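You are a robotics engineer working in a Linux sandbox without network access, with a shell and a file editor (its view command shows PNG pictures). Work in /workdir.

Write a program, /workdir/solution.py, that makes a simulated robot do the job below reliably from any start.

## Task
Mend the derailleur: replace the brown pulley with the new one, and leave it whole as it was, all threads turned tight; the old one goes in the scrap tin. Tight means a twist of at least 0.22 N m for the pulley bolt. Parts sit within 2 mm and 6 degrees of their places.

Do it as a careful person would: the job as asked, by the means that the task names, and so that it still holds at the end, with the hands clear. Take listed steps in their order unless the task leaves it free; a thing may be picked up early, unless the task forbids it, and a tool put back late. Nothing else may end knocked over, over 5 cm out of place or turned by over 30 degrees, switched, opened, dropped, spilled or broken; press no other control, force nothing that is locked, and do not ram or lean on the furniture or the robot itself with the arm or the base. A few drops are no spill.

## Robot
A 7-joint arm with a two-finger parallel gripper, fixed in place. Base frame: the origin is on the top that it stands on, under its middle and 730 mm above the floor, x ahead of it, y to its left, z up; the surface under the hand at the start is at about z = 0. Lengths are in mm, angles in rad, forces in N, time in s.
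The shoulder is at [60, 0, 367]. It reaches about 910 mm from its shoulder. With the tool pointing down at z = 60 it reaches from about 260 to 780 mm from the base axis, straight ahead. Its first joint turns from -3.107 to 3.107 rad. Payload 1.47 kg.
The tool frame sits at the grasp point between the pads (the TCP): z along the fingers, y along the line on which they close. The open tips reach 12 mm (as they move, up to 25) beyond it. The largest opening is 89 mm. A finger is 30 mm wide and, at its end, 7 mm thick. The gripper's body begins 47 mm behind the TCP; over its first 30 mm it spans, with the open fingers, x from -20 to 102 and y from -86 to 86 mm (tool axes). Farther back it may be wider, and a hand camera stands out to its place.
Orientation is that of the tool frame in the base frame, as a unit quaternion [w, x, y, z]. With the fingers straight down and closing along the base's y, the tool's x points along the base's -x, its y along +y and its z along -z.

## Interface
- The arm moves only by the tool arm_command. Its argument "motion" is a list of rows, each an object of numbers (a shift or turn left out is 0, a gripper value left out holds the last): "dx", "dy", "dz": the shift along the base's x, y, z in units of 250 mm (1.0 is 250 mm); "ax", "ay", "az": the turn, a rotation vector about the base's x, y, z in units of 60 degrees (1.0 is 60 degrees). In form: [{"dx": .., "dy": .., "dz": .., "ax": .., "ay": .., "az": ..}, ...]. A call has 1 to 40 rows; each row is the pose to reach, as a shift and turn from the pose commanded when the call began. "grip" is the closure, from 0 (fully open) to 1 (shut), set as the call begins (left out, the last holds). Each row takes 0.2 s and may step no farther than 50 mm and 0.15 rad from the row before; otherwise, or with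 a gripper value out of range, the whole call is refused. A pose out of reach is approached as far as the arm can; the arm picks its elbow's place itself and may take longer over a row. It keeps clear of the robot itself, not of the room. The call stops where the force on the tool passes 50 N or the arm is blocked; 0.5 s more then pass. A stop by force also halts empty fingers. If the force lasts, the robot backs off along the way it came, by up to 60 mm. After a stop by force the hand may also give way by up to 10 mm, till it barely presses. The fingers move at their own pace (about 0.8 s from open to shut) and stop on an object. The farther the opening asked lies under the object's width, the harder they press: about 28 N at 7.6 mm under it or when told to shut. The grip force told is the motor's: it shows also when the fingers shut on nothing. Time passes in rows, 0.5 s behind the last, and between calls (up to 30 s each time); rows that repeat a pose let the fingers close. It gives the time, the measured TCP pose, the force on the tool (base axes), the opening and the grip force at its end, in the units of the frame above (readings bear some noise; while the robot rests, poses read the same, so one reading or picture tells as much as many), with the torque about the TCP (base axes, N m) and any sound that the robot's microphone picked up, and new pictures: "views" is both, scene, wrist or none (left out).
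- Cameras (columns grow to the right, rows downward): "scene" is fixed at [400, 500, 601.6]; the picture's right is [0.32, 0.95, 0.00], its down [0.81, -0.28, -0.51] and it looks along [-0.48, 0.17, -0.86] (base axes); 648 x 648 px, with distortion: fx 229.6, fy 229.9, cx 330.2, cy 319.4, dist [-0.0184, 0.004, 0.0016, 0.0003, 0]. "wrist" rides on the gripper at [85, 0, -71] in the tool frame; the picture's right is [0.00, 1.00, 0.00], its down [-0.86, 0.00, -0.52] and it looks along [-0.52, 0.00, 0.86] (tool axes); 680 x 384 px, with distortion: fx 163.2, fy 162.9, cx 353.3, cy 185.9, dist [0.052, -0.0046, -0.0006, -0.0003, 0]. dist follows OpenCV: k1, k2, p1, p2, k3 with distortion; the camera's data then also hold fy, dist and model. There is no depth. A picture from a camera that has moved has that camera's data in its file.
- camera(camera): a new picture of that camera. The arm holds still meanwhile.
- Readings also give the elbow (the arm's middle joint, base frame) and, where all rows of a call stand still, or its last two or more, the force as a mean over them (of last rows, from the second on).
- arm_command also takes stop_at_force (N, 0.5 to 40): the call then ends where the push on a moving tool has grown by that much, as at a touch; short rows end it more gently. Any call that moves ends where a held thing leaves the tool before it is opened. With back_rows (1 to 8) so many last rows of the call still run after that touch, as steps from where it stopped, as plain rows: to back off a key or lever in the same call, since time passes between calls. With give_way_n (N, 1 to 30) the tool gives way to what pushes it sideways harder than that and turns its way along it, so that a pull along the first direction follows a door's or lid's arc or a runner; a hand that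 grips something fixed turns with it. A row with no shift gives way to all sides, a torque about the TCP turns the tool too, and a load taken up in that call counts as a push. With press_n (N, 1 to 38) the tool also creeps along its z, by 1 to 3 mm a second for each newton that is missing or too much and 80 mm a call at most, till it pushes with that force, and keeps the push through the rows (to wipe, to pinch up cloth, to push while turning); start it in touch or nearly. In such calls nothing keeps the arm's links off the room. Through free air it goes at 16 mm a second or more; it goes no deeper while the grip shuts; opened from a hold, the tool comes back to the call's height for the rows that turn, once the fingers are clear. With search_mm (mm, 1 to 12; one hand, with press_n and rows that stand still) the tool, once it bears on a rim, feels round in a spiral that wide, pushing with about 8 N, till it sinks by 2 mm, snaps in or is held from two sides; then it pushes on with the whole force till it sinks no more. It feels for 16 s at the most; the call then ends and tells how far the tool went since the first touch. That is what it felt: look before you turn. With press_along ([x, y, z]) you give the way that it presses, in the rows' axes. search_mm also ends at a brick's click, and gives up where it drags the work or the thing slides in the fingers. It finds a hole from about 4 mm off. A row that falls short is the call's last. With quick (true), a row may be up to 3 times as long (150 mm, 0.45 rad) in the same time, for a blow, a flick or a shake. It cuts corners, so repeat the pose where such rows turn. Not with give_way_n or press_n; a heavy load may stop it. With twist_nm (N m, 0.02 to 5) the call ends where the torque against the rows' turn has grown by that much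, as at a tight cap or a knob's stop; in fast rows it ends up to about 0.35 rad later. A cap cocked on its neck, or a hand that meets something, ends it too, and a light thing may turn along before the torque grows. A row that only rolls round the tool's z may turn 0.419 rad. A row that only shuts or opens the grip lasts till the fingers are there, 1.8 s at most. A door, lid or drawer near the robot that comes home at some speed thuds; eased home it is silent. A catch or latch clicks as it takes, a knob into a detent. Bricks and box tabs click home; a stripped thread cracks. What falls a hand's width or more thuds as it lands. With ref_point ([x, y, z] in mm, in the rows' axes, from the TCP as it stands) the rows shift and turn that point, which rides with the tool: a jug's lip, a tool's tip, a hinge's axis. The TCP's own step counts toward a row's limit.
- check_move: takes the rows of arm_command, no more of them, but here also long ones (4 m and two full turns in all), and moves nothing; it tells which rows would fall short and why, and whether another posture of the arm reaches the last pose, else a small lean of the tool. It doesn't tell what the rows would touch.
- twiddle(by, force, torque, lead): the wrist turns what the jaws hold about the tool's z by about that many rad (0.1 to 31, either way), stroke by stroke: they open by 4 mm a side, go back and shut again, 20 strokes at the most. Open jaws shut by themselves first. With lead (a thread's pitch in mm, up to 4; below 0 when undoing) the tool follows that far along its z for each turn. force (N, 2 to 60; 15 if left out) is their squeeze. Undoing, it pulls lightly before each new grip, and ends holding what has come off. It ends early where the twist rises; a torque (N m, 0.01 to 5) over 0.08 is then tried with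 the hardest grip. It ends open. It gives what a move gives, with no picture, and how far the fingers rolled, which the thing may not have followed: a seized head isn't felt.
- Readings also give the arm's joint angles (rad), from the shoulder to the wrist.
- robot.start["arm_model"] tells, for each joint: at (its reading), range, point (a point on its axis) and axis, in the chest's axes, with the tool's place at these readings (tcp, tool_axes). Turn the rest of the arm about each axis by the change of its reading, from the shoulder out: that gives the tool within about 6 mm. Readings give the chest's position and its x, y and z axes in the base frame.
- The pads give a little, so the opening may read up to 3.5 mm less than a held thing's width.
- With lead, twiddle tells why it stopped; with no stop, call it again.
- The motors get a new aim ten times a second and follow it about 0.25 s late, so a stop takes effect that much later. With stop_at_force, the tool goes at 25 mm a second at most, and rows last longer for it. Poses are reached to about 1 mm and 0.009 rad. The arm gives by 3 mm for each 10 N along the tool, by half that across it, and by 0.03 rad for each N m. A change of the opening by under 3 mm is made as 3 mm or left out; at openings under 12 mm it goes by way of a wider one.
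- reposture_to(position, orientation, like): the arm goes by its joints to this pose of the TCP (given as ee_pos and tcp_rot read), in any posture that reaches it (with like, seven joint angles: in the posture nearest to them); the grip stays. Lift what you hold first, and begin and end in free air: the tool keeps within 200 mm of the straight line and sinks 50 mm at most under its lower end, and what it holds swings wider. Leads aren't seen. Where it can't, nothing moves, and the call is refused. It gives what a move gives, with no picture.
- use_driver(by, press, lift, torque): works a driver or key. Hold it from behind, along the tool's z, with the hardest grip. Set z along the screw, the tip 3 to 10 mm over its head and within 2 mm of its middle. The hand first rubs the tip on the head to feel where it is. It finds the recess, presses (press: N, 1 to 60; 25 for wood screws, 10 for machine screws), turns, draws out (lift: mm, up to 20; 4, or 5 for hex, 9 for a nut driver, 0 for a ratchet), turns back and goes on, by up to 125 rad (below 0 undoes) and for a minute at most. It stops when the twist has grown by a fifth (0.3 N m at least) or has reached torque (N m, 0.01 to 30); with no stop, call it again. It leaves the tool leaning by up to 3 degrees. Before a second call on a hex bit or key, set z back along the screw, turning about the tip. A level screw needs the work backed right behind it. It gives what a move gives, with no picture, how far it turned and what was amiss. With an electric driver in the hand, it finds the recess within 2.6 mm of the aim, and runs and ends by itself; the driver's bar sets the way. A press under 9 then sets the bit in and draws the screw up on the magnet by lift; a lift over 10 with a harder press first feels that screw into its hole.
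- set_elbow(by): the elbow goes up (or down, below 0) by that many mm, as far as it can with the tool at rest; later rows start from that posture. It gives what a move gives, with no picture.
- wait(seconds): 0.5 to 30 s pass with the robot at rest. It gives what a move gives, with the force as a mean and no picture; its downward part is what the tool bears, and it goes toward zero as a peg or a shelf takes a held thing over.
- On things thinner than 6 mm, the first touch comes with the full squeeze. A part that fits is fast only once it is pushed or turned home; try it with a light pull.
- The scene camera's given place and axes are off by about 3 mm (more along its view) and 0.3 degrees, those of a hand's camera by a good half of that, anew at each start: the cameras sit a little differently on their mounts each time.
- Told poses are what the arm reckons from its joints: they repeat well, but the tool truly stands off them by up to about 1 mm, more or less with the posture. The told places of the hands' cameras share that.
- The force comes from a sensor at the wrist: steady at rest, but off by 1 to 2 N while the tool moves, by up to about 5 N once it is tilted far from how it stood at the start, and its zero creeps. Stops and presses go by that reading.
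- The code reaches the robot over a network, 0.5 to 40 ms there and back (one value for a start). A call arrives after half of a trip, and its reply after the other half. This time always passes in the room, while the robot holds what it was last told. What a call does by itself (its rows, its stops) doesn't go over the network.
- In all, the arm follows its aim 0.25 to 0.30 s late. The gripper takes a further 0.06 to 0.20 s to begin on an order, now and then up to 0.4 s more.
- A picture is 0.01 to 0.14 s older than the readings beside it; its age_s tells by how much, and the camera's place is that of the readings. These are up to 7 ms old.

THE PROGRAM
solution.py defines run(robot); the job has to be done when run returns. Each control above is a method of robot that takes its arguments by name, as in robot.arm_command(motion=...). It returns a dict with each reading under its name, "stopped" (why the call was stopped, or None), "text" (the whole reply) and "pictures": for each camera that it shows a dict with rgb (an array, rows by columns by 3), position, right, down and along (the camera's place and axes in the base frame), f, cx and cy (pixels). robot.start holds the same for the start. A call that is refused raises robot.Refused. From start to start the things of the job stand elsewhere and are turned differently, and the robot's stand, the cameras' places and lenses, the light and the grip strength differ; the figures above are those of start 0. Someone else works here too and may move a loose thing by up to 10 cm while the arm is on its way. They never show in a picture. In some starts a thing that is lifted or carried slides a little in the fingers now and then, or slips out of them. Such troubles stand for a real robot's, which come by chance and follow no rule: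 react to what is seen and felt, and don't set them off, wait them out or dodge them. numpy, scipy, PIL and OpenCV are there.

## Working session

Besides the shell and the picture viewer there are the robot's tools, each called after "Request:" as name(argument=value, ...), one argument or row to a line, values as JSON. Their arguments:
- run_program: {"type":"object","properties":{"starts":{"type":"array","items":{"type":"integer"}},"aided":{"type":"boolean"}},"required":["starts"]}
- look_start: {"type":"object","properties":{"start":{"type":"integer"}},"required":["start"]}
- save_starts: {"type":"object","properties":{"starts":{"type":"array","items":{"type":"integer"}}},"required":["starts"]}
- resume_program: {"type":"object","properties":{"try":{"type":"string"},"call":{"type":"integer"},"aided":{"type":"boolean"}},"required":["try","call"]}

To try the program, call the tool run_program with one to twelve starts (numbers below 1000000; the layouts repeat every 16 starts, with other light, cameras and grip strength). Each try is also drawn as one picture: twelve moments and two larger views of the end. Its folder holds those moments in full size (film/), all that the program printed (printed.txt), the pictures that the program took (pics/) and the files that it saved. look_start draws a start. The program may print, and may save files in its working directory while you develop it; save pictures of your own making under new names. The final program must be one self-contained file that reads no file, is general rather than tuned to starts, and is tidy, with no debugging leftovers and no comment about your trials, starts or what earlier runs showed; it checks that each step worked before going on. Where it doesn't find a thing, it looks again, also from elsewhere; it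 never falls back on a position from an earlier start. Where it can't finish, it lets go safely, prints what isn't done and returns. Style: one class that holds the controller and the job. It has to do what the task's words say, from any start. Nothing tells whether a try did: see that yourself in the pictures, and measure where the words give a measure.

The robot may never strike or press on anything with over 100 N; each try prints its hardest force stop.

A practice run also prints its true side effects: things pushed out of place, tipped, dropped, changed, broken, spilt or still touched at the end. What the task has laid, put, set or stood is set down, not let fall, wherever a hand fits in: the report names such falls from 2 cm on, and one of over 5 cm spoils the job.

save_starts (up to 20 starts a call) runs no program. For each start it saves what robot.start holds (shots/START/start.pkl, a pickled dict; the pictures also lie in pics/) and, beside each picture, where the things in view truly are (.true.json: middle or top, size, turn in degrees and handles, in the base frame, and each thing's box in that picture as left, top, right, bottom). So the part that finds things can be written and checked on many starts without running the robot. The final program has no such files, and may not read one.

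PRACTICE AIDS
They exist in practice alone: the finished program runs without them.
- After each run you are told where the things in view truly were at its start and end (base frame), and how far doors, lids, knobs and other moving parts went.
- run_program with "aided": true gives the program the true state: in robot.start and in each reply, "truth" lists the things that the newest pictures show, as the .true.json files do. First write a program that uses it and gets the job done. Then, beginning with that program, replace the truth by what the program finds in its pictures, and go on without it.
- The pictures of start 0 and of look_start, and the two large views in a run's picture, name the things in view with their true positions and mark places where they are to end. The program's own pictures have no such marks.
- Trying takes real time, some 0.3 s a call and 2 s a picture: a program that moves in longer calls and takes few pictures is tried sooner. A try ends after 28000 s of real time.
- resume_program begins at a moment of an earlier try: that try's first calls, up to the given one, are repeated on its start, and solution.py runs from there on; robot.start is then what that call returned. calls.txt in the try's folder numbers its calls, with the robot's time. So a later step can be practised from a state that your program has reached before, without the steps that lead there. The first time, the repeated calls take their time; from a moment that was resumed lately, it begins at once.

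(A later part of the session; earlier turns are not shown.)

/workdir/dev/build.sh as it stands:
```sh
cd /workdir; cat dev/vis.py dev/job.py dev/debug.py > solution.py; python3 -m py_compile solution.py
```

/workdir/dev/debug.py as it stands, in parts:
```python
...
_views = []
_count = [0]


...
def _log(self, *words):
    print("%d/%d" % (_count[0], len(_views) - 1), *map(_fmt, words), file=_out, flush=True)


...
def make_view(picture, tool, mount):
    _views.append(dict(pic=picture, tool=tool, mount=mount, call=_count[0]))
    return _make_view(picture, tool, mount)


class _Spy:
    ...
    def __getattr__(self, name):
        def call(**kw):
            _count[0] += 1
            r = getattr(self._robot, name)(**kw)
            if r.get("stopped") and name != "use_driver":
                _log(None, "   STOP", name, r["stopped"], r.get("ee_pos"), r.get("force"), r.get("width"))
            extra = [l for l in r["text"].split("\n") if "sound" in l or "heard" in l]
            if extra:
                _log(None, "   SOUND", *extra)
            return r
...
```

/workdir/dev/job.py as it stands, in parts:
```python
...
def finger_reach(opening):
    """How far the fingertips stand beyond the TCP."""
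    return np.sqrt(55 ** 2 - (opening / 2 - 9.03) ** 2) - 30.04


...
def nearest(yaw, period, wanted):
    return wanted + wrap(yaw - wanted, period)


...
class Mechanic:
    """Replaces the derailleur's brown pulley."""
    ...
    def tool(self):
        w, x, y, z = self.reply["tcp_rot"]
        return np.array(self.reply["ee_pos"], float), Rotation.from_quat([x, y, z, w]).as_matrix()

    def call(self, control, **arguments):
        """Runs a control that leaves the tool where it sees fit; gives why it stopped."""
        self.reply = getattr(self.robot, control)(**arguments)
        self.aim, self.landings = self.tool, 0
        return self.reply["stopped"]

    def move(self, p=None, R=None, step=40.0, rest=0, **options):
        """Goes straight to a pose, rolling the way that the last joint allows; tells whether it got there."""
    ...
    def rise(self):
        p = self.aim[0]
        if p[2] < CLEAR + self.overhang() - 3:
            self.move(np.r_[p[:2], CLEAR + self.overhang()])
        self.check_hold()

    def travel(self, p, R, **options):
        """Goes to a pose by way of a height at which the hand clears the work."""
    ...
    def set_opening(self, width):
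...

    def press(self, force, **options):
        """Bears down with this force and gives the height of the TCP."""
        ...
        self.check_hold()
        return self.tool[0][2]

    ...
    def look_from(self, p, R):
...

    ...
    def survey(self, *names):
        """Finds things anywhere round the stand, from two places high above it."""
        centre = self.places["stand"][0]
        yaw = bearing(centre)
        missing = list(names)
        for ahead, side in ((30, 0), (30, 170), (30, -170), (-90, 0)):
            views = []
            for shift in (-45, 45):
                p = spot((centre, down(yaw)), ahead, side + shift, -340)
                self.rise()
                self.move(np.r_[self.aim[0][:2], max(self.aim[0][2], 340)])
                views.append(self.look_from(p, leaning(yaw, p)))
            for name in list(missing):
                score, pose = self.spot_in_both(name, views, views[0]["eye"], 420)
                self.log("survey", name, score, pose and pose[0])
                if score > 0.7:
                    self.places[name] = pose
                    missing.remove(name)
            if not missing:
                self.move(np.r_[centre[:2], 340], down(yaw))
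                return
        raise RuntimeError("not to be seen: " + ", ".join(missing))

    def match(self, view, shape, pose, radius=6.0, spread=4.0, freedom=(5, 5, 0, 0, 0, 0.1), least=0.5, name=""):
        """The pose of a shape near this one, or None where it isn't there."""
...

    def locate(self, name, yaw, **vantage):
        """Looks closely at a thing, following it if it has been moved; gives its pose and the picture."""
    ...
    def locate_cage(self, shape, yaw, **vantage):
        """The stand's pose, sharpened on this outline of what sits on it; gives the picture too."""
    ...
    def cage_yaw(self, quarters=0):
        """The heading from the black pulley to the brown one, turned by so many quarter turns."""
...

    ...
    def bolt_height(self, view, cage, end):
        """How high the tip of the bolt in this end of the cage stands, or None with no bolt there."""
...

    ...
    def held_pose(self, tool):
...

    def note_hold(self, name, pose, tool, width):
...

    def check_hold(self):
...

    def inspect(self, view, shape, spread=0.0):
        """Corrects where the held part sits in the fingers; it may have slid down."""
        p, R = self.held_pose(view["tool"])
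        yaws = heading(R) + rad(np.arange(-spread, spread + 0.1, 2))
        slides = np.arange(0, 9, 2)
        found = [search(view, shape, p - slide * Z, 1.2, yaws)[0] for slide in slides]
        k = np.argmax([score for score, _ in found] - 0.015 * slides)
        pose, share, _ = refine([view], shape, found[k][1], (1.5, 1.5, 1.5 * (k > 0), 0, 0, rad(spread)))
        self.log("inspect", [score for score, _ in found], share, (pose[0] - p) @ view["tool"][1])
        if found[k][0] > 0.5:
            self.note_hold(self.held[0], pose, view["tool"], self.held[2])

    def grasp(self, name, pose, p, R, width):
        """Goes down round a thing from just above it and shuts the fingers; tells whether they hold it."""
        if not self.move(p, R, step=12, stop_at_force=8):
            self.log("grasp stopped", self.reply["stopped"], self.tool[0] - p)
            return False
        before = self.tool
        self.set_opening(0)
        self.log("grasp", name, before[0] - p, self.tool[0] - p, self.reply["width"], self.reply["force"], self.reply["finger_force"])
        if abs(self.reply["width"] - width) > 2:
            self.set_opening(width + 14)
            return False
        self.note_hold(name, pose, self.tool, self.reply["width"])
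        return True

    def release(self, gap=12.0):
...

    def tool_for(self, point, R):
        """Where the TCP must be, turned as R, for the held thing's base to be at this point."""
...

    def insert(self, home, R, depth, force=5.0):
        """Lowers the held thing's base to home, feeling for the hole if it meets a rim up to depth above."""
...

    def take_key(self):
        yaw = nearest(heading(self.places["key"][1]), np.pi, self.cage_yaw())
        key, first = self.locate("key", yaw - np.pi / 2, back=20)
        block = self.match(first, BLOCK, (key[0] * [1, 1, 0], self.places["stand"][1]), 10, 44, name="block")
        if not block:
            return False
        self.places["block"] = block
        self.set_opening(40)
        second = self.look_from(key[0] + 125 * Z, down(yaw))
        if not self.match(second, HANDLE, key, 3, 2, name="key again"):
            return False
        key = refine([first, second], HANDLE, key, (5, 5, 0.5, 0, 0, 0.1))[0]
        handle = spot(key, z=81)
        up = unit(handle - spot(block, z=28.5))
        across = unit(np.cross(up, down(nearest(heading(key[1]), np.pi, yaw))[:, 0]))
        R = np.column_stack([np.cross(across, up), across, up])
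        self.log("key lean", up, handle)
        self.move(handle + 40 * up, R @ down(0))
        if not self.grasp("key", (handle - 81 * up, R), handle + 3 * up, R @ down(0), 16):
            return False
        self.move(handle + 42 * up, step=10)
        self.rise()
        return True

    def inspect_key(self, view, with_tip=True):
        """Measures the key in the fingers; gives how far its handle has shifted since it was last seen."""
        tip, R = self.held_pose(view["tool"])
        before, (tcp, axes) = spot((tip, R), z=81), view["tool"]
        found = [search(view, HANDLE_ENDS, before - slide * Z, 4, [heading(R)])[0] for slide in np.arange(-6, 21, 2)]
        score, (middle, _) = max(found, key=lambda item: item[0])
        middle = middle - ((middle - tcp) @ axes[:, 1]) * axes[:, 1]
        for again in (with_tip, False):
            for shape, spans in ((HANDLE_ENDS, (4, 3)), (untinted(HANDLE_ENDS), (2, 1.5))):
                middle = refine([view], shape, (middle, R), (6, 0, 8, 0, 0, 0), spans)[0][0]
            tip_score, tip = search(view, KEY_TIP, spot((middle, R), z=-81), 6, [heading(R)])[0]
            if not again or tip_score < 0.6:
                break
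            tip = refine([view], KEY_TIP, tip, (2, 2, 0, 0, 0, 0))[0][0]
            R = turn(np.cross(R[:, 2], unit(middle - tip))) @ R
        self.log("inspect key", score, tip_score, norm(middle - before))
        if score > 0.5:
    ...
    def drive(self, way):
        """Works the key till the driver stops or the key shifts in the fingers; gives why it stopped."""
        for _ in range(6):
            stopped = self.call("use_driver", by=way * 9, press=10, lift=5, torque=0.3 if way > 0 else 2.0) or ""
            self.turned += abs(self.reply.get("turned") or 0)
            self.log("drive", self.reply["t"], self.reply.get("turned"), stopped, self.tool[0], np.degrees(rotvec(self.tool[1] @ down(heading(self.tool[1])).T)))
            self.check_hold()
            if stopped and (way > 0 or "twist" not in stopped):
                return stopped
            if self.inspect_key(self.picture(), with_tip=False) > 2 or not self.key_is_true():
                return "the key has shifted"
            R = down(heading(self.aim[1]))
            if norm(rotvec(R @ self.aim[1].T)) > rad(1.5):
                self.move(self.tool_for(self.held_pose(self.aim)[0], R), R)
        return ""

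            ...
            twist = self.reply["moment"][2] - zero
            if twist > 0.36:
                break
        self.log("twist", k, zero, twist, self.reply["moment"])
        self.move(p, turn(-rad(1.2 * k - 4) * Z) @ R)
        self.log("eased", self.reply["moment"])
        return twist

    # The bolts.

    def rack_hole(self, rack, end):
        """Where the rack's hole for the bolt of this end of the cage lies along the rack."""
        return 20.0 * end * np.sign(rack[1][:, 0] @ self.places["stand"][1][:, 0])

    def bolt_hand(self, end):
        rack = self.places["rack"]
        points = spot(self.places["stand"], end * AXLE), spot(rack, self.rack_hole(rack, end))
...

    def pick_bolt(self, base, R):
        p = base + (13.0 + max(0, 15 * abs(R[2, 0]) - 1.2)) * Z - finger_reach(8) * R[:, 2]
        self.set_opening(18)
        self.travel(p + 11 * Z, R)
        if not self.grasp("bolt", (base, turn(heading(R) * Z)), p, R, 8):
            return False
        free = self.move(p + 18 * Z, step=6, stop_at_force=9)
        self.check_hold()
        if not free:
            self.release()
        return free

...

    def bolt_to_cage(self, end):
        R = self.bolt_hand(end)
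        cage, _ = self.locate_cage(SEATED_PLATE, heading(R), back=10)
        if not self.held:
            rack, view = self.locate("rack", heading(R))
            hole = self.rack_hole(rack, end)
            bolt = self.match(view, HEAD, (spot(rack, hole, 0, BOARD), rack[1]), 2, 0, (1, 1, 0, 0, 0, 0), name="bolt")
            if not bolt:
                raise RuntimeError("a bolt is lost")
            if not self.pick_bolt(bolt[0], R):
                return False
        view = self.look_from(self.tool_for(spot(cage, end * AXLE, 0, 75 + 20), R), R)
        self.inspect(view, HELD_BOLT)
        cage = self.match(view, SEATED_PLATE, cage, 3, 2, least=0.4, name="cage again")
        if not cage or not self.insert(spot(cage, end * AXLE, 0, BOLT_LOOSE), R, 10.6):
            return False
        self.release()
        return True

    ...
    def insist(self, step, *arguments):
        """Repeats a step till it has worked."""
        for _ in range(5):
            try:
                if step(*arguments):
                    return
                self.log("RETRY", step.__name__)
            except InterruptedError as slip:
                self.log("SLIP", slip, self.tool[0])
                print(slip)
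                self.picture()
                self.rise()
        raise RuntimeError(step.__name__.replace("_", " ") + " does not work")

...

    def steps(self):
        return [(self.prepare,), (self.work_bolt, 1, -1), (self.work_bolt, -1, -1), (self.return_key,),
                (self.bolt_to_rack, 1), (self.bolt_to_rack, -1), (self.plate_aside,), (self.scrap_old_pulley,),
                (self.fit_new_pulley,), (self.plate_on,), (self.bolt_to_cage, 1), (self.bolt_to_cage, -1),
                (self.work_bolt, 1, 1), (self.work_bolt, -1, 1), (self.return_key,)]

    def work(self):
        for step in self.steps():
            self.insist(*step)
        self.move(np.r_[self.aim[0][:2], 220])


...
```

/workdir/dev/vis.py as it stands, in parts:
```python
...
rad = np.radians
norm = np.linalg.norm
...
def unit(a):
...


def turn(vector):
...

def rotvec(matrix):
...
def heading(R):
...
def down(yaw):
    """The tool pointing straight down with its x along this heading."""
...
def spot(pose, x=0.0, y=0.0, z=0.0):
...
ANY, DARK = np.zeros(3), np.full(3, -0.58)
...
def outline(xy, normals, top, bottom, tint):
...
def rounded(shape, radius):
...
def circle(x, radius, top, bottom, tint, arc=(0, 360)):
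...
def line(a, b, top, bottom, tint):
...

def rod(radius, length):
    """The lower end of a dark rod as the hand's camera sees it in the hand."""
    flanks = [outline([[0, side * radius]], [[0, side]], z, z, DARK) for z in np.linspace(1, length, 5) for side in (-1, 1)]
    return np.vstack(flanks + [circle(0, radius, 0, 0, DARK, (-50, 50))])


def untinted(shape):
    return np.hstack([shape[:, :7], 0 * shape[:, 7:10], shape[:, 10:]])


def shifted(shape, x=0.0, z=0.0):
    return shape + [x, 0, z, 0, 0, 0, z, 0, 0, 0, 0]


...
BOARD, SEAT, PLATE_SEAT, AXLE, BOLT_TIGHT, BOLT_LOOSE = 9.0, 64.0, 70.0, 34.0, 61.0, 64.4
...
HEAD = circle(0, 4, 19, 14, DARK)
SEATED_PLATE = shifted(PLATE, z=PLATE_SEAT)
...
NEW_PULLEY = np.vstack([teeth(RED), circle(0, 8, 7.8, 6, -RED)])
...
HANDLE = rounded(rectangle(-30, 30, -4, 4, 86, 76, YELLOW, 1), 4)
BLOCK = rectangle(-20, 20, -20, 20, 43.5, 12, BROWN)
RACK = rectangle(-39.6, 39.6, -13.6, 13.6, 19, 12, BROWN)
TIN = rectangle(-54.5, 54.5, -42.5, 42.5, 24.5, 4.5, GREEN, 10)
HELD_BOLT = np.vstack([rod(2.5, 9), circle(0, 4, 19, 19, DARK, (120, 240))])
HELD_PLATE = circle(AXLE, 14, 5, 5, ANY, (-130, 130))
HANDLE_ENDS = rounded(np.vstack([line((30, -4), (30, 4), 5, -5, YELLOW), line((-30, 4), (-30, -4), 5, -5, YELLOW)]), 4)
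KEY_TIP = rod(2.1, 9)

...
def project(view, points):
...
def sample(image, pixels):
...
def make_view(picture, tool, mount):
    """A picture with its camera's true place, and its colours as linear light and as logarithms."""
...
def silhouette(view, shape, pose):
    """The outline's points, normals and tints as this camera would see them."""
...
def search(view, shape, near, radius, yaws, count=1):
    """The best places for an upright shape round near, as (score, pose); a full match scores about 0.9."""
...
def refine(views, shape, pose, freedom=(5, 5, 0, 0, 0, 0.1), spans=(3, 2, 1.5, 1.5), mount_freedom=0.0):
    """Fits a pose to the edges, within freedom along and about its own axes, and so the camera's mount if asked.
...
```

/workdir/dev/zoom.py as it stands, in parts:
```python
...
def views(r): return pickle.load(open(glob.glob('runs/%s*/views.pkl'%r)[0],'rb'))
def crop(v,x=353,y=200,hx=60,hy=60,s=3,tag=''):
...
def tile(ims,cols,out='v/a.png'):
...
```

View /workdir/v/a.png

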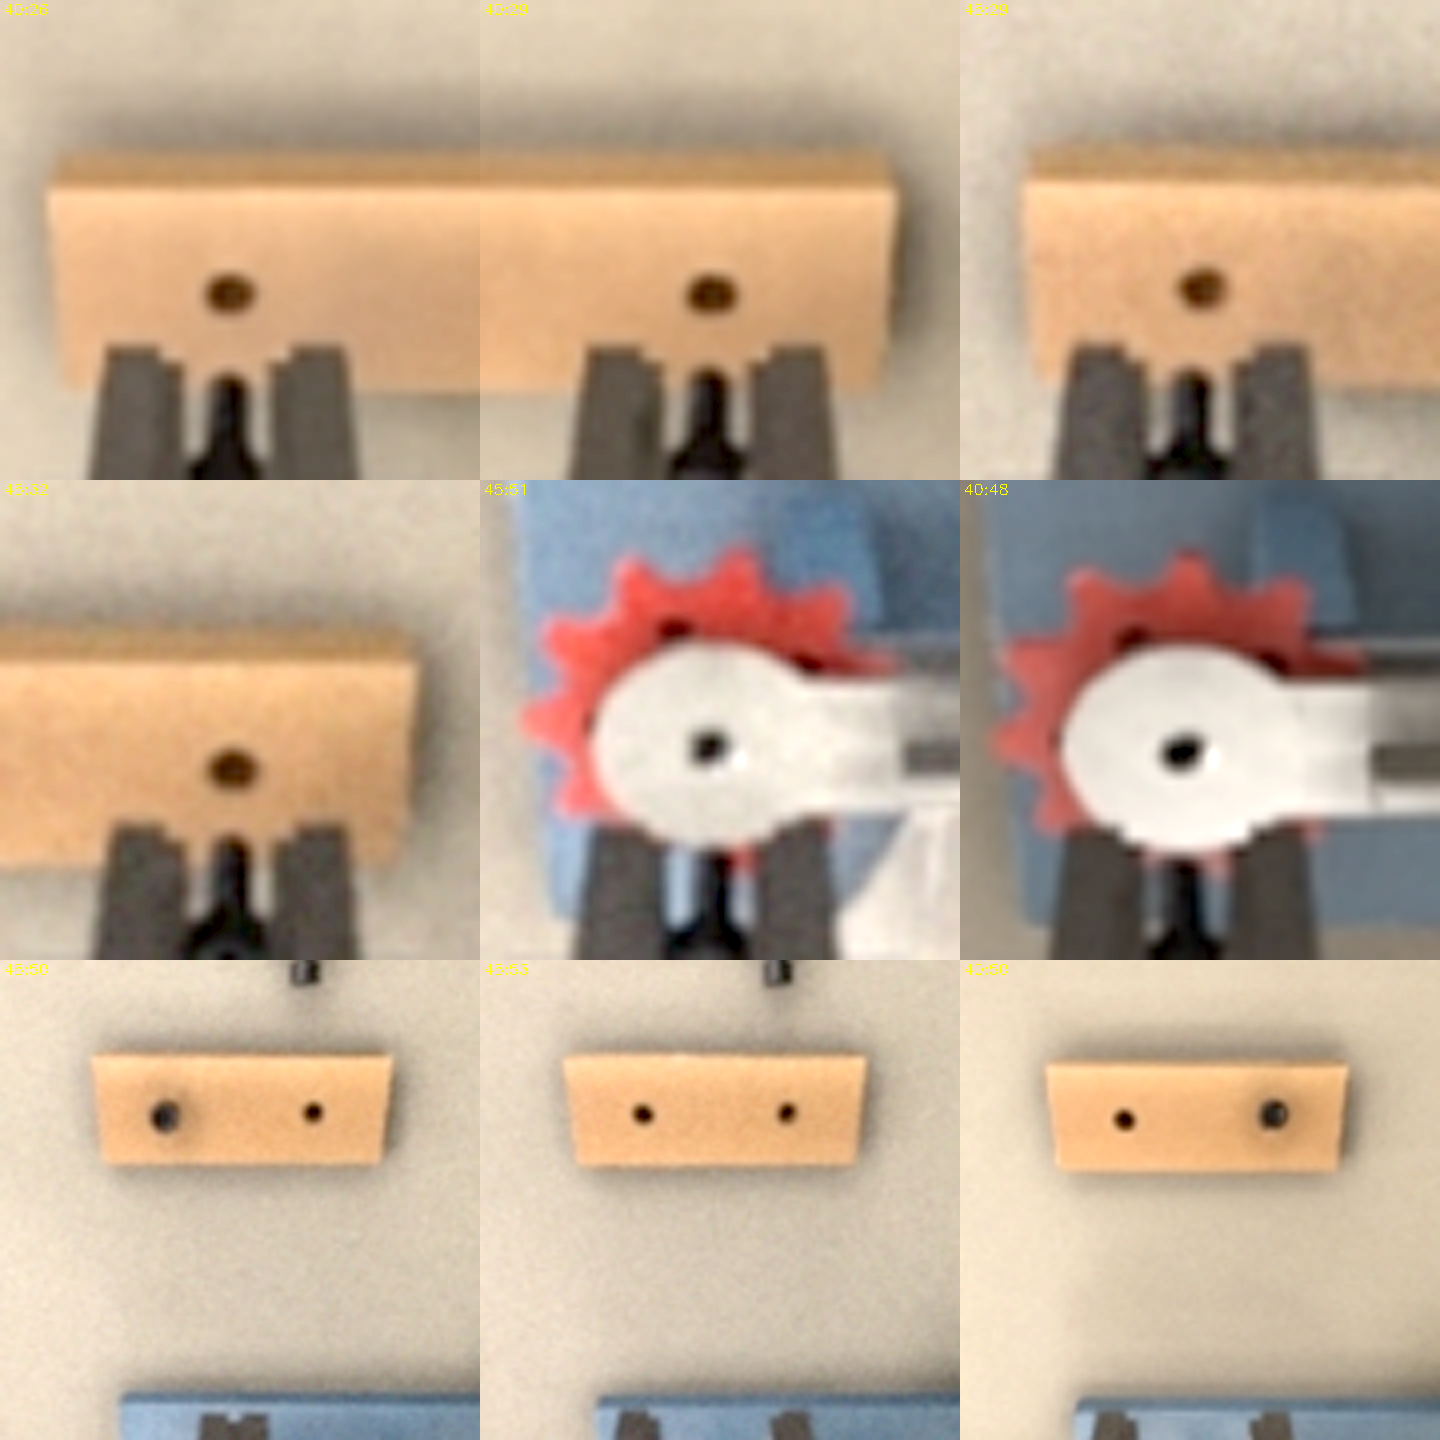

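```bash
cd /workdir; cat > dev/t11.py <<'E'
import sys,pickle,re; sys.path.insert(0,'dev'); sys.path.insert(0,'.')
import os; os.chdir('/workdir')
src=open('dev/vis.py').read()+open('dev/job.py').read(); exec(src)
from zoom import *
np.set_printoptions(precision=1,suppress=True,linewidth=250)
FRONT=rounded(line((30,-4),(30,4),86,76,ANY),4)
def slide(view,pose):
    p,R=pose
    slides=np.arange(-8,34,.5)
    log=sample(view['log'],project(view,[silhouette(view,FRONT,(p-s*Z,R))[0] for s in slides]))
    y=(log[...,1]-log[...,2]).mean(1)
    s=slides[np.nonzero(y>0.6*y.max())[0][-1]]
    return s,refine([view],FRONT,(p-s*Z,R),(0,0,3,0,0,0),(2,1.5))[0],y.max()
for st in (32,33,35,36,38,39,40,42,45):
    r='016_start%d'%st; W=views(r); out=[]
    for l in open('runs/%s/log.txt'%r):
        if 'grasp key' in l: out.append('|G|')
        if 'hold key' in l and out and out[-1]=='|G|':
            x0=np.array([float(a) for a in re.findall(r'\[(.*?)\]',l)[0].split()]); out.append('%.1f,%.1f'%(x0[0],x0[2]))
        if 'inspect key' in l:
            i=int(l.split()[0].split('/')[1]); w=W[i]; v=make_view(w['pic'],w['tool'],w['mount']); t=w['tool']
            pose=(t[0]+t[1]@[x0[0],0,84],t[1]@down(0))
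            s,pose,ym=slide(v,pose)
            z=((pose[0]-t[0])@t[1])[2]
            sc,tip=search(v,KEY_TIP,pose[0],4,[heading(pose[1])])[0]
            tip=refine([v],KEY_TIP,tip,(2,2,0,0,0,0))[0]
            q=(tip[0]-t[0])@t[1]
            out.append('%.1f'%z+('(%.1f,%.1f)'%(q[0],q[1]) if sc>.94 else ''))
    print(st,' '.join(out))
E
python3 dev/t11.py
```

```text
32 |G| -0.2,84.0 85.3(-1.3,-0.2) 85.8 84.9(-1.2,-0.4) 85.0 88.9 88.1(-1.4,0.4) 89.0 87.9 88.9 87.0 87.6 92.1 92.3(-0.4,-0.6) 92.1 93.7 93.2 95.3 96.1 95.6 95.6(-2.0,0.0) 95.6 95.9 94.1 98.2 99.7 99.1 100.3 103.6 101.1 103.8 99.1 103.9 102.3 110.6 99.5
33 |G| 0.3,83.2 83.4(0.3,1.4) 83.8 83.3 84.6 82.8(0.7,0.6) 83.6 82.7(0.6,0.4) 83.1 82.8(0.6,0.3) 83.6 82.5(0.7,0.4) 83.1 83.1(0.7,0.1) 83.4 82.9(0.6,0.3) 83.6 82.9(0.6,0.3) 83.0 83.0(0.6,0.3) 83.6
35 |G| 0.1,83.4 87.0(0.4,-0.3) 87.0 87.2 85.3 91.0 97.1 96.4 96.7 101.5 102.1 102.0 102.1 102.1 102.7 101.7 101.7
36 |G| 0.1,84.0 84.9(-1.0,-0.7) 89.4 90.9(-1.2,-0.4) 90.7 97.9 101.0 101.2 101.3 100.9 101.8 101.8 102.2 101.4 99.0 101.2 97.9
38 |G| -0.2,83.9 84.0(-1.5,1.0) 84.3 86.9(-2.0,0.3) 87.6 90.1 94.7 93.4(-1.9,-0.1) 93.6(-1.6,-0.4) 93.8 |G| -0.1,85.2 92.0(-0.6,-1.1) 91.7(-0.3,-1.0) 95.4 95.9(-0.7,-0.6) 95.9 |G| 0.3,83.6 83.2(0.4,1.3) 82.8 83.0(0.4,1.0) 83.1 83.7 88.8 89.0(-0.0,-0.0) 89.0 89.6 94.8 94.4(-0.6,0.1) 95.0(-0.6,-0.2) 95.1 |G| 0.4,84.1 84.4(-0.2,1.4) 84.5 82.5
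39 |G| 0.7,83.7 83.8(0.5,0.8) 84.1 88.2 88.8(0.5,0.4) 89.6 88.9 95.7 97.2 96.5 97.1 96.3 103.5 101.6 102.4 101.7 104.0 101.9 104.5
40 |G| 0.1,84.5 83.7(-0.2,0.0) 83.6 83.0 82.9 83.8(-0.4,-0.1) 83.6 83.8 83.7(-0.3,0.3) 83.7(-0.4,0.4) 83.8 83.6 82.7 83.1 83.6(-1.4,0.2) 83.2(-1.6,0.5) 83.9 |G| -0.2,83.6 83.8(-0.4,-0.7) 83.7 83.9 83.1 83.5(-0.4,0.2) 83.8(-0.3,0.0) 83.9 82.9 82.9 83.7(-0.6,0.2) 83.7(-0.8,0.2) 83.2
42 |G| -0.1,83.7 83.1(-1.6,0.1) 83.0 82.7 82.1 82.8(-1.6,-0.8) 82.8 82.7 82.5 84.3 83.7(-3.1,-0.9)
45 |G| 0.1,84.2 83.3(-1.1,1.2) 83.6 83.8 84.4 83.9 83.4(-1.3,-0.1) 83.5(-1.4,-0.3) 83.3 83.4 84.8 84.1 83.2 85.2 83.0 83.0(-1.0,0.0) 83.6(-0.4,-0.8) 83.6
```

```bash
cd /workdir; cp dev/job.py dev/job_v2.py; cp dev/vis.py dev/vis_v2.py; python3 - <<'E'
s=open('dev/vis.py').read()
a=s.index("HANDLE_ENDS ="); b=s.index("KEY_TIP")
s=s[:a]+'''HANDLE_END = rounded(line((30, -4), (30, 4), 86, 76, ANY), 4)
'''+s[b:]
s=s.replace('''def untinted(shape):
    return np.hstack([shape[:, :7], 0 * shape[:, 7:10], shape[:, 10:]])


''','')
s=s.replace('''HELD_BOLT = np.vstack([rod(2.5, 9), circle(0, 4, 19, 19, DARK, (120, 240))])''','''HELD_BOLT = rod(2.5, 7)''')
open('dev/vis.py','w').write(s)

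s=open('dev/job.py').read()
def sub(start,end,new):
    global s
    a=s.index(start); b=s.index(end,a)
    s=s[:a]+new+s[b:]
s=s.replace("if score > 0.7:\n                    self.places[name] = pose","if score > 0.6:\n                    self.places[name] = pose")
sub("    def inspect(self","    def grasp(",'''    def inspect(self, view, shape, spread=0.0):
        """Corrects where the held part sits in the fingers. Far off along the line of sight means slid down."""
        p, R = self.held_pose(view["tool"])
        yaws = heading(R) + rad(np.arange(-spread, spread + 0.1, 2))
        slides = np.arange(0, 10, 1.5)
        scores = np.array([search(view, shape, p - slide * Z, 0.4, yaws)[0][0] for slide in slides])
        slid = scores[2:].max() > scores[:2].max() + 0.05
        score, pose = search(view, shape, p - slid * slides[np.argmax(scores)] * Z, 0.9, yaws)[0]
        pose = refine([view], shape, pose, (0.4, 0.4, 2 * slid, 0, 0, rad(spread)))[0]
        self.log("inspect", scores, score, (pose[0] - p) @ view["tool"][1])
        if score > 0.5:
            self.note_hold(self.held[0], pose, view["tool"], self.held[2])

''')
sub("    def take_key(","    # The bolts.",'''    def take_key(self):
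        yaw = nearest(heading(self.places["key"][1]), np.pi, self.cage_yaw())
        key, first = self.locate("key", yaw - np.pi / 2, back=20)
        block = self.places.get("block")
        if not block or norm((block[0] - key[0])[:2]) > 5:
            block = self.match(first, BLOCK, (key[0] * [1, 1, 0], self.places["stand"][1]), 3.5, 44, name="block")
        if not block:
            return False
        self.places["block"] = block
        self.set_opening(40)
        second = self.look_from(key[0] + 125 * Z, down(yaw))
        if not self.match(second, HANDLE, key, 3, 2, name="key again"):
            return False
        key = refine([first, second], HANDLE, key, (5, 5, 0.5, 0, 0, 0.1))[0]
        handle = spot(key, z=81)
        up = unit(handle - spot(block, z=28.5))
        across = unit(np.cross(up, down(nearest(heading(key[1]), np.pi, yaw))[:, 0]))
        R = np.column_stack([np.cross(across, up), across, up])
        self.log("key lean", up, handle)
        self.move(handle + 40 * up, R @ down(0))
        if not self.grasp("key", (handle - 81 * up, R), handle + 3 * up, R @ down(0), 16):
            return False
        self.move(handle + 42 * up, step=10)
        self.rise()
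        return True

    def inspect_key(self, view, with_tip=True):
        """Measures how far the key has slid down in the fingers and, before a plain ground, where its tip is."""
        tip, R = self.held_pose(view["tool"])
        slides = np.arange(-8, 30, 0.5)
        ends = [silhouette(view, HANDLE_END, (tip - slide * R[:, 2], R))[0] for slide in slides]
        yellow = sample(view["log"], project(view, ends)).mean(1) @ [0, 1, -1]
        slide = slides[np.nonzero(yellow > 0.6 * yellow.max())[0][-1]]
        pose = refine([view], HANDLE_END, (tip - slide * R[:, 2], R), (0, 0, 3, 0, 0, 0), (2, 1.5))[0]
        score, seen = search(view, KEY_TIP, pose[0], 4, [heading(R)])[0]
        if with_tip and score > 0.85:
            seen = refine([view], KEY_TIP, seen, (2, 2, 0, 0, 0, 0))[0][0]
            pose = seen, turn(np.cross(R[:, 2], unit(spot(pose, z=81) - seen))) @ R
        self.log("inspect key", score, slide)
        self.note_hold("key", pose, view["tool"], self.held[2])

    def return_key(self):
        if not self.held:
            self.insist(self.take_key)
        block, view = self.locate("block", self.cage_yaw(), back=45, side=45)
        self.inspect_key(view)
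        R = turn(self.cage_yaw() * Z) @ self.held[1][1].T
        view = self.look_from(self.tool_for(spot(block, z=44 + 16), R), R)
        self.inspect_key(view, with_tip=False)
        block = self.match(view, np.vstack([BLOCK] + [circle(0, 3, 44, 44, DARK)] * 3), block, 3, 2, name="block again")
        if not block or not self.insert(spot(block, z=13), R, 31):
            self.move(self.aim[0] + 30 * Z, step=10)
            return False
        self.places["key"], self.places["block"] = self.held_pose(self.tool), block
        self.release(24)
        self.rise()
        return True

    def seat_key(self, end):
        """Sets the key into a bolt and turns it clockwise till a light twist shows that it has taken."""
        if self.held and self.held[1][0][2] > 95:
            self.insist(self.return_key)
        if not self.held:
            self.insist(self.take_key)
        R = down(self.cage_yaw(-1))
        cage, view = self.locate_cage(SEATED_PLATE, heading(R), back=20, side=-150)
        self.inspect_key(view)
        height = self.bolt_height(view, cage, end)
        if height is None:
            raise RuntimeError("a bolt is not in its hole")
        view = self.look_from(self.tool_for(spot(cage, end * AXLE, 0, height + 19 + 14), R), R)
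        self.inspect_key(view, with_tip=False)
        cage = self.match(view, SEATED_PLATE, cage, 4, 2, least=0.4, name="cage again")
        if not cage or not self.move(self.tool_for(spot(cage, end * AXLE, 0, height + 19 + 5), R), R, stop_at_force=8):
            return False
        self.log("key on", spot(cage, end * AXLE), self.held_pose(self.tool)[0])
        return "twist" in self.drive(14, 0.15)

    def drive(self, by, torque):
        stopped = self.call("use_driver", by=by, press=10, lift=5, torque=torque) or ""
        self.check_hold()
        self.log("drive", self.reply["t"], self.reply.get("turned"), stopped, self.held_pose(self.tool)[0], self.reply["moment"], np.degrees(rotvec(self.tool[1] @ down(heading(self.tool[1])).T)))
        return stopped

    def leave_bolt(self):
        self.move(self.aim[0] - 18 * self.aim[1][:, 2], step=6)
        self.rise()
        self.call("set_elbow", by=200)

    def loosen(self, end):
        done = self.seat_key(end)
        if done:
            self.drive(-2.0, 2.0)
            done = self.reply["turned"] < -0.9
        self.leave_bolt()
        return done

    def tighten(self, end):
        """Rolls the seated key on till the wrist feels a tight bolt, then eases off."""
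        twist = 0.0
        if self.seat_key(end):
            self.press(6)
            zero, (p, R) = self.reply["moment"][2], self.aim
            for angle in rad(np.arange(1.2, 40, 1.2)):
                self.move(p, turn(-angle * Z) @ R, rest=1)
                twist = self.reply["moment"][2] - max(zero, 0)
                if twist > 0.36:
                    break
            self.log("twist", np.degrees(angle), zero, twist, self.reply["moment"], self.held_pose(self.tool)[0])
            self.move(p, turn((rad(4) - angle) * Z) @ R)
        self.leave_bolt()
        return twist > 0.36

''')
sub("    def pick_bolt(","    def bolt_to_cage(",'''    def pinch_bolt(self, base, R, height):
        """Shuts the fingers on a standing bolt's head with their tips this high above its lower end."""
        p = base + (height + max(0, 15 * abs(R[2, 0]) - 1.2)) * Z - finger_reach(8) * R[:, 2]
        self.set_opening(18)
        self.travel(p + 11 * Z, R)
        return self.grasp("bolt", (base, turn(heading(R) * Z)), p, R, 8)

    def pick_bolt(self, base, R):
        if not self.pinch_bolt(base, R, 12.2):
            return False
        free = self.move(self.aim[0] + 18 * Z, step=6, stop_at_force=9)
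        self.check_hold()
        if not free:
            self.release()
        return free

    def spin_bolt(self, end, way):
        """Runs a loose bolt out of its thread (way -1) or down into it (way 1) with the fingers."""
        R = down(self.cage_yaw(-1))
        cage, view = self.locate_cage(SEATED_PLATE, heading(R), back=20, side=-150)
        height = self.bolt_height(view, cage, end)
        if height is None:
            raise RuntimeError("a bolt is not in its hole")
        if way > 0 and height < BOLT_TIGHT + 0.9:
            return True
        cage, _ = self.locate_cage(SEATED_PLATE, heading(R), back=10)
        if not self.pinch_bolt(spot(cage, end * AXLE, 0, height), R, 15.2):
            return False
        self.held = None
        for _ in range(2):
            stopped = self.call("twiddle", by=31 * way, lead=0.8 * way)
            self.log("twiddle", self.reply["t"], stopped, self.tool[0] - spot(cage, end * AXLE), self.reply["width"], self.reply["text"].split("chest axes")[1][70:])
            if stopped or way > 0:
                break
        self.set_opening(18)
        self.move(self.aim[0] + 15 * Z)
        self.rise()
        self.call("set_elbow", by=200)
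        return way < 0 or bool(stopped)

    def bolt_to_rack(self, end):
        R = self.bolt_hand(end)
        rack, _ = self.locate("rack", heading(R))
        if not self.held:
            cage, view = self.locate_cage(SEATED_PLATE, heading(R), back=10)
            if self.bolt_height(view, cage, end) is None:
                raise RuntimeError("a bolt is lost")
            if not self.pick_bolt(spot(cage, end * AXLE, 0, BOLT_LOOSE), R):
                self.spin_bolt(end, -1)
                return False
        hole = self.rack_hole(rack, end)
        view = self.look_from(self.tool_for(spot(rack, hole, 0, 19 + 14), R), R)
        self.inspect(view, HELD_BOLT)
        rack = self.match(view, np.vstack([RACK] + [circle(hole, 3, 19, 19, DARK)] * 3), rack, 3, 2, name="rack again")
        if not rack or not self.insert(spot(rack, hole, 0, BOARD), R, 10):
            return False
        self.release()
        return True

''')
s=s.replace('''bolt = self.match(view, HEAD, (spot(rack, hole, 0, BOARD), rack[1]), 2, 0, (1, 1, 0, 0, 0, 0), name="bolt")''','''bolt = self.match(view, HEAD, (spot(rack, hole, 0, BOARD), rack[1]), 1, 0, (1, 1, 0, 0, 0, 0), name="bolt")''')
sub("    def steps(","    def work(",'''    def steps(self):
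        return [(self.prepare,), (self.loosen, 1), (self.loosen, -1), (self.return_key,),
                (self.spin_bolt, 1, -1), (self.bolt_to_rack, 1), (self.spin_bolt, -1, -1), (self.bolt_to_rack, -1),
                (self.plate_aside,), (self.scrap_old_pulley,), (self.fit_new_pulley,), (self.plate_on,),
                (self.bolt_to_cage, 1), (self.spin_bolt, 1, 1), (self.bolt_to_cage, -1), (self.spin_bolt, -1, 1),
                (self.tighten, 1), (self.tighten, -1), (self.return_key,)]

''')
open('dev/job.py','w').write(s)
s=open('dev/debug.py').read()
s=s.replace('''    _views.append(dict(pic=picture, tool=tool, mount=mount, call=_count[0]))''','''    _views.append(dict(pic=picture, tool=tool, mount=mount, call=_count[0], truth=_truth[0]))''').replace("_count = [0]","_count = [0]\n_truth = [None]").replace('''            if r.get("stopped") and name != "use_driver":
                _log(None, "   STOP", name, r["stopped"], r''','''            _truth[0] = r.get("truth")
            if r.get("stopped") and name not in ("use_driver", "twiddle"):
                _log(None, "   STOP", name, r["stopped"].split(";")[0][:70], r''')
open('dev/debug.py','w').write(s)
E
cat > dev/t12.py <<'E'
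import sys,pickle,re; sys.path.insert(0,'dev'); sys.path.insert(0,'.')
import os; os.chdir('/workdir')
src=open('dev/vis.py').read()+open('dev/job.py').read(); exec(src)
from zoom import *
np.set_printoptions(precision=2,suppress=True,linewidth=250)
m=Mechanic.__new__(Mechanic); m.log=print
for st in (40,45):
    r='016_start%d'%st; W=views(r); hold=None
    for l in open('runs/%s/log.txt'%r):
        if ' inspect [' in l:
            i=int(l.split()[0].split('/')[1]); w=W[i]; v=make_view(w['pic'],w['tool'],w['mount'])
            m.held=hold; print(st,i,hold[0],hold[1][0],end=' ')
            m.log=lambda *a: print(*a) if a[0]=='inspect' else None
            m.inspect(v,dict(bolt=HELD_BOLT,plate=HELD_PLATE).get(hold[0],NEW_PULLEY),6*('pulley' in hold[0]))
        if '   hold' in l:
            p,rv=[np.array([float(a) for a in x.split()]) for x in re.findall(r'\[(.*?)\]',l)]
            hold=(l.split('hold ')[1].split(' [')[0],(p,turn(rad(rv))@down(0)),8)
E
python3 dev/t12.py; sh dev/build.sh
```

```text
40 26 bolt [ 0.39 -0.31 37.6 ] inspect [ 0.55  0.44  0.36  0.24  0.04 -0.14 -0.17] 0.7020257115364075 [-1.66  0.01  0.  ]
40 29 bolt [ 0.04 -0.22 38.1 ] inspect [ 0.6   0.52  0.44  0.36  0.2  -0.02 -0.09] 0.7153887748718262 [-1.05  0.25  0.  ]
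40 33 plate [-0.08  0.28 31.  ] inspect [0.88 0.89 0.88 0.85 0.81 0.75 0.68] 0.884797215461731 [-0.42  0.22 -0.  ]
40 41 new pulley [ 0.17 -0.27 21.6 ] inspect [0.75 0.63 0.43 0.24 0.11 0.1  0.11] 0.7790029644966125 [0.06 0.59 0.  ]
40 45 plate [ 0.28  0.49 30.3 ] inspect [0.62 0.63 0.65 0.63 0.59 0.54 0.5 ] 0.6164779663085938 [ 0.71 -0.47 -0.  ]
40 48 bolt [ 0.47 -0.66 37.  ] inspect [ 0.47  0.34  0.22  0.15  0.03 -0.02 -0.01] 0.5800724625587463 [-1.21 -0.01 -0.  ]
40 51 bolt [ 0.02  0.24 37.9 ] inspect [ 0.31  0.15 -0.   -0.09 -0.14 -0.04 -0.02] 0.41347989439964294 [-1.01 -0.26  0.  ]
45 29 bolt [-0.14  0.53 37.2 ] inspect [ 0.48  0.39  0.32  0.22 -0.01 -0.15 -0.2 ] 0.6124130487442017 [-1.38 -0.52  0.  ]
45 32 bolt [ 0.39 -0.06 37.1 ] inspect [ 0.6   0.55  0.48  0.38  0.22  0.04 -0.  ] 0.6694570183753967 [-0.65 -0.22 -0.  ]
45 36 plate [-0.15  0.42 30.2 ] inspect [0.87 0.88 0.88 0.86 0.81 0.75 0.69] 0.8686500191688538 [ 0.05 -1.   -0.  ]
45 44 new pulley [-0.89 -0.26 21.5 ] inspect [0.76 0.69 0.51 0.27 0.1  0.05 0.06] 0.7659519910812378 [ 0.56 -0.18  0.  ]
45 48 plate [ 0.3  -0.23 31.  ] inspect [0.61 0.62 0.62 0.6  0.57 0.51 0.46] 0.6080299615859985 [ 0.09 -0.18 -0.  ]
45 51 bolt [-0.43 -0.14 37.6 ] inspect [0.53 0.44 0.33 0.27 0.21 0.15 0.19] 0.6258480548858643 [-1.21  0.17  0.  ]
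```

```bash
cd /workdir; cat > dev/t13.py <<'E'
import sys,pickle,re; sys.path.insert(0,'dev'); sys.path.insert(0,'.')
import os; os.chdir('/workdir')
src=open('dev/vis.py').read()+open('dev/job.py').read(); exec(src)
from zoom import *
ims=[]
for st,i,p in ((40,26,[.39,0,37.6]),(40,29,[.04,0,38.1]),(40,48,[.47,0,37]),(40,51,[0,0,37.9]),(45,29,[-.14,0,37.2]),(45,32,[.39,0,37.1])):
    w=views('016_start%d'%st)[i]; v=make_view(w['pic'],w['tool'],w['mount']); t=w['tool']
    s=12; im=crop(w,353,213,20,20,s,str(i))
    pts,_,_=silhouette(v,np.vstack([HELD_BOLT,circle(0,4,19,14,DARK)]),(t[0]+t[1]@p,t[1]@down(0)))
    for q in project(v,pts): cv2.circle(im,(int((q[0]+.5-333)*s),int((q[1]+.5-193)*s)),2,(0,0,255),-1)
    ims.append(im)
tile(ims,3)
E
python3 dev/t13.py
```

```text
(no output)
```

View /workdir/v/a.png

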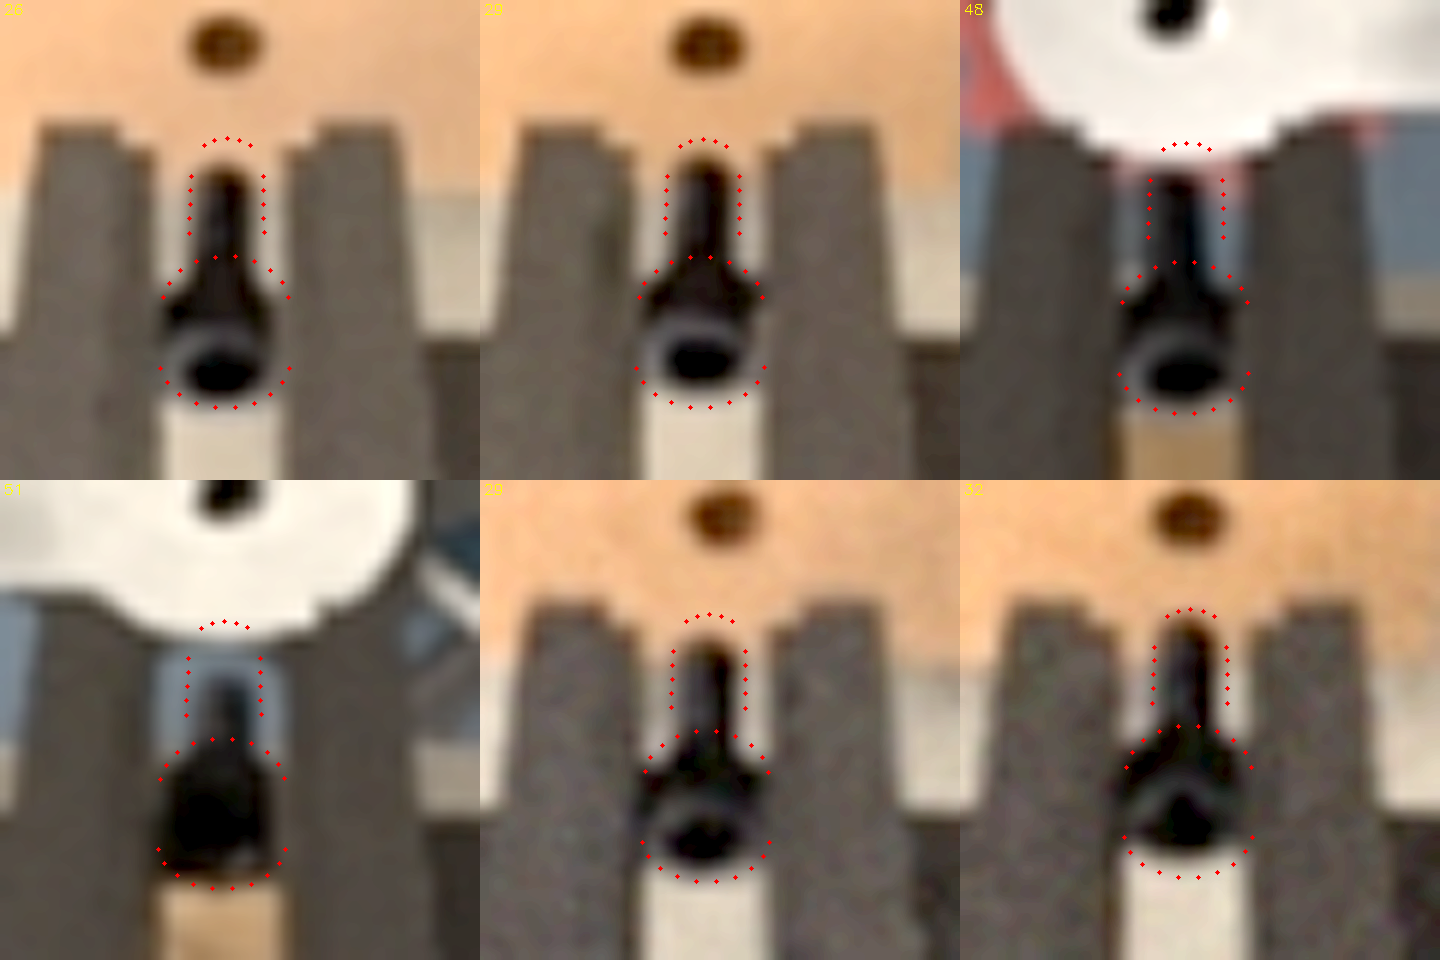

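```bash
cd /workdir; python3 - <<'E'
s=open('dev/vis.py').read()
a=s.index("def rod("); b=s.index("def shifted")
s=s[:a]+'''def flanks(radius, low, high):
    """The sides of a dark rod as the hand's camera sees it in the hand."""
    return np.vstack([outline([[0, side * radius]], [[0, side]], z, z, DARK)
                      for z in np.linspace(low, high, 5) for side in (-1, 1)])


'''+s[b:]
s=s.replace("HELD_BOLT = rod(2.5, 7)","HELD_BOLT = np.vstack([flanks(2.1, 2, 8)] + [circle(0, 4, 19, 19, DARK, (125, 235))] * 2)")
s=s.replace("KEY_TIP = rod(2.1, 9)","KEY_TIP = np.vstack([flanks(2.1, 1, 9), circle(0, 2.1, 0, 0, DARK, (-50, 50))])")
open('dev/vis.py','w').write(s)
s=open('dev/job.py').read()
a=s.index("    def pick_bolt("); b=s.index("        free = self.move")
s=s[:a]+'''    def pick_bolt(self, base, R, lean=np.zeros(3)):
        """Draws a bolt out of a hole, first setting it upright if its head leans this far off."""
        if not self.pinch_bolt(base + lean, R, 12.2):
            return False
        if norm(lean) > 1:
            self.move(self.aim[0] - lean)
'''+s[b:]
a=s.index('''            bolt = self.match(view, HEAD'''); b=s.index("        view = self.look_from(self.tool_for(spot(cage, end * AXLE, 0, 75 + 20)")
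s=s[:a]+'''            base = spot(rack, hole, 0, BOARD)
            bolt = self.match(view, HEAD, (base, rack[1]), 3, 0, (1, 1, 0, 0, 0, 0), name="bolt")
            if not bolt:
                raise RuntimeError("a bolt is lost")
            if not self.pick_bolt(base, R, bolt[0] - base):
                return False
'''+s[b:]
s=s.replace("for _ in range(5):\n            try:","for _ in range(6):\n            try:")
open('dev/job.py','w').write(s)
E
python3 dev/t12.py | grep bolt; sh dev/build.sh
```

```text
40 26 bolt [ 0.39 -0.31 37.6 ] inspect [0.95 0.96 0.84 0.35 0.51 0.53 0.3 ] 0.962203323841095 [ 0.17  0.03 -0.  ]
40 29 bolt [ 0.04 -0.22 38.1 ] inspect [0.89 0.95 0.94 0.73 0.36 0.57 0.57] 0.937574565410614 [ 0.76  0.29 -0.  ]
40 48 bolt [ 0.47 -0.66 37.  ] inspect [0.88 0.92 0.78 0.29 0.35 0.41 0.33] 0.8956853151321411 [ 0.49  0.19 -0.  ]
40 51 bolt [ 0.02  0.24 37.9 ] inspect [ 0.81  0.74  0.57  0.39  0.18 -0.02 -0.13] 0.8045554161071777 [-0.58 -0.18  0.  ]
45 29 bolt [-0.14  0.53 37.2 ] inspect [0.9  0.93 0.84 0.42 0.36 0.41 0.28] 0.921776294708252 [ 0.33 -0.44  0.  ]
45 32 bolt [ 0.39 -0.06 37.1 ] inspect [0.86 0.93 0.93 0.78 0.37 0.34 0.34] 0.9062082767486572 [ 1.05 -0.15  0.  ]
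45 51 bolt [-0.43 -0.14 37.6 ] inspect [0.88 0.92 0.9  0.55 0.14 0.36 0.35] 0.8991076946258545 [ 0.78  0.23 -0.  ]
```

```bash
cd /workdir; sed -i 's/\[circle(0, 4, 19, 19, DARK, (125, 235))\] \* 2/[circle(0, 3.6, 19, 19, DARK, (125, 235))] * 2/' dev/vis.py; python3 dev/t12.py | grep bolt; sh dev/build.sh
```

```text
40 26 bolt [ 0.39 -0.31 37.6 ] inspect [0.93 0.91 0.62 0.28 0.43 0.36 0.18] 0.9352511167526245 [-0.5 -0.   0. ]
40 29 bolt [ 0.04 -0.22 38.1 ] inspect [0.89 0.92 0.84 0.44 0.35 0.46 0.33] 0.9231871366500854 [0.35 0.31 0.  ]
40 48 bolt [ 0.47 -0.66 37.  ] inspect [0.88 0.86 0.64 0.17 0.31 0.28 0.17] 0.9014931917190552 [ 0.04  0.16 -0.  ]
40 51 bolt [ 0.02  0.24 37.9 ] inspect [ 0.76  0.63  0.41  0.17 -0.01 -0.11 -0.15] 0.7957314252853394 [-0.89 -0.17  0.  ]
45 29 bolt [-0.14  0.53 37.2 ] inspect [0.87 0.86 0.66 0.24 0.36 0.33 0.17] 0.8817681074142456 [-0.3  -0.51  0.  ]
45 32 bolt [ 0.39 -0.06 37.1 ] inspect [0.85 0.88 0.75 0.45 0.29 0.34 0.32] 0.890224039554596 [ 0.53 -0.22 -0.  ]
45 51 bolt [-0.43 -0.14 37.6 ] inspect [0.86 0.86 0.76 0.22 0.21 0.28 0.22] 0.8931882381439209 [ 0.32  0.1  -0.  ]
```

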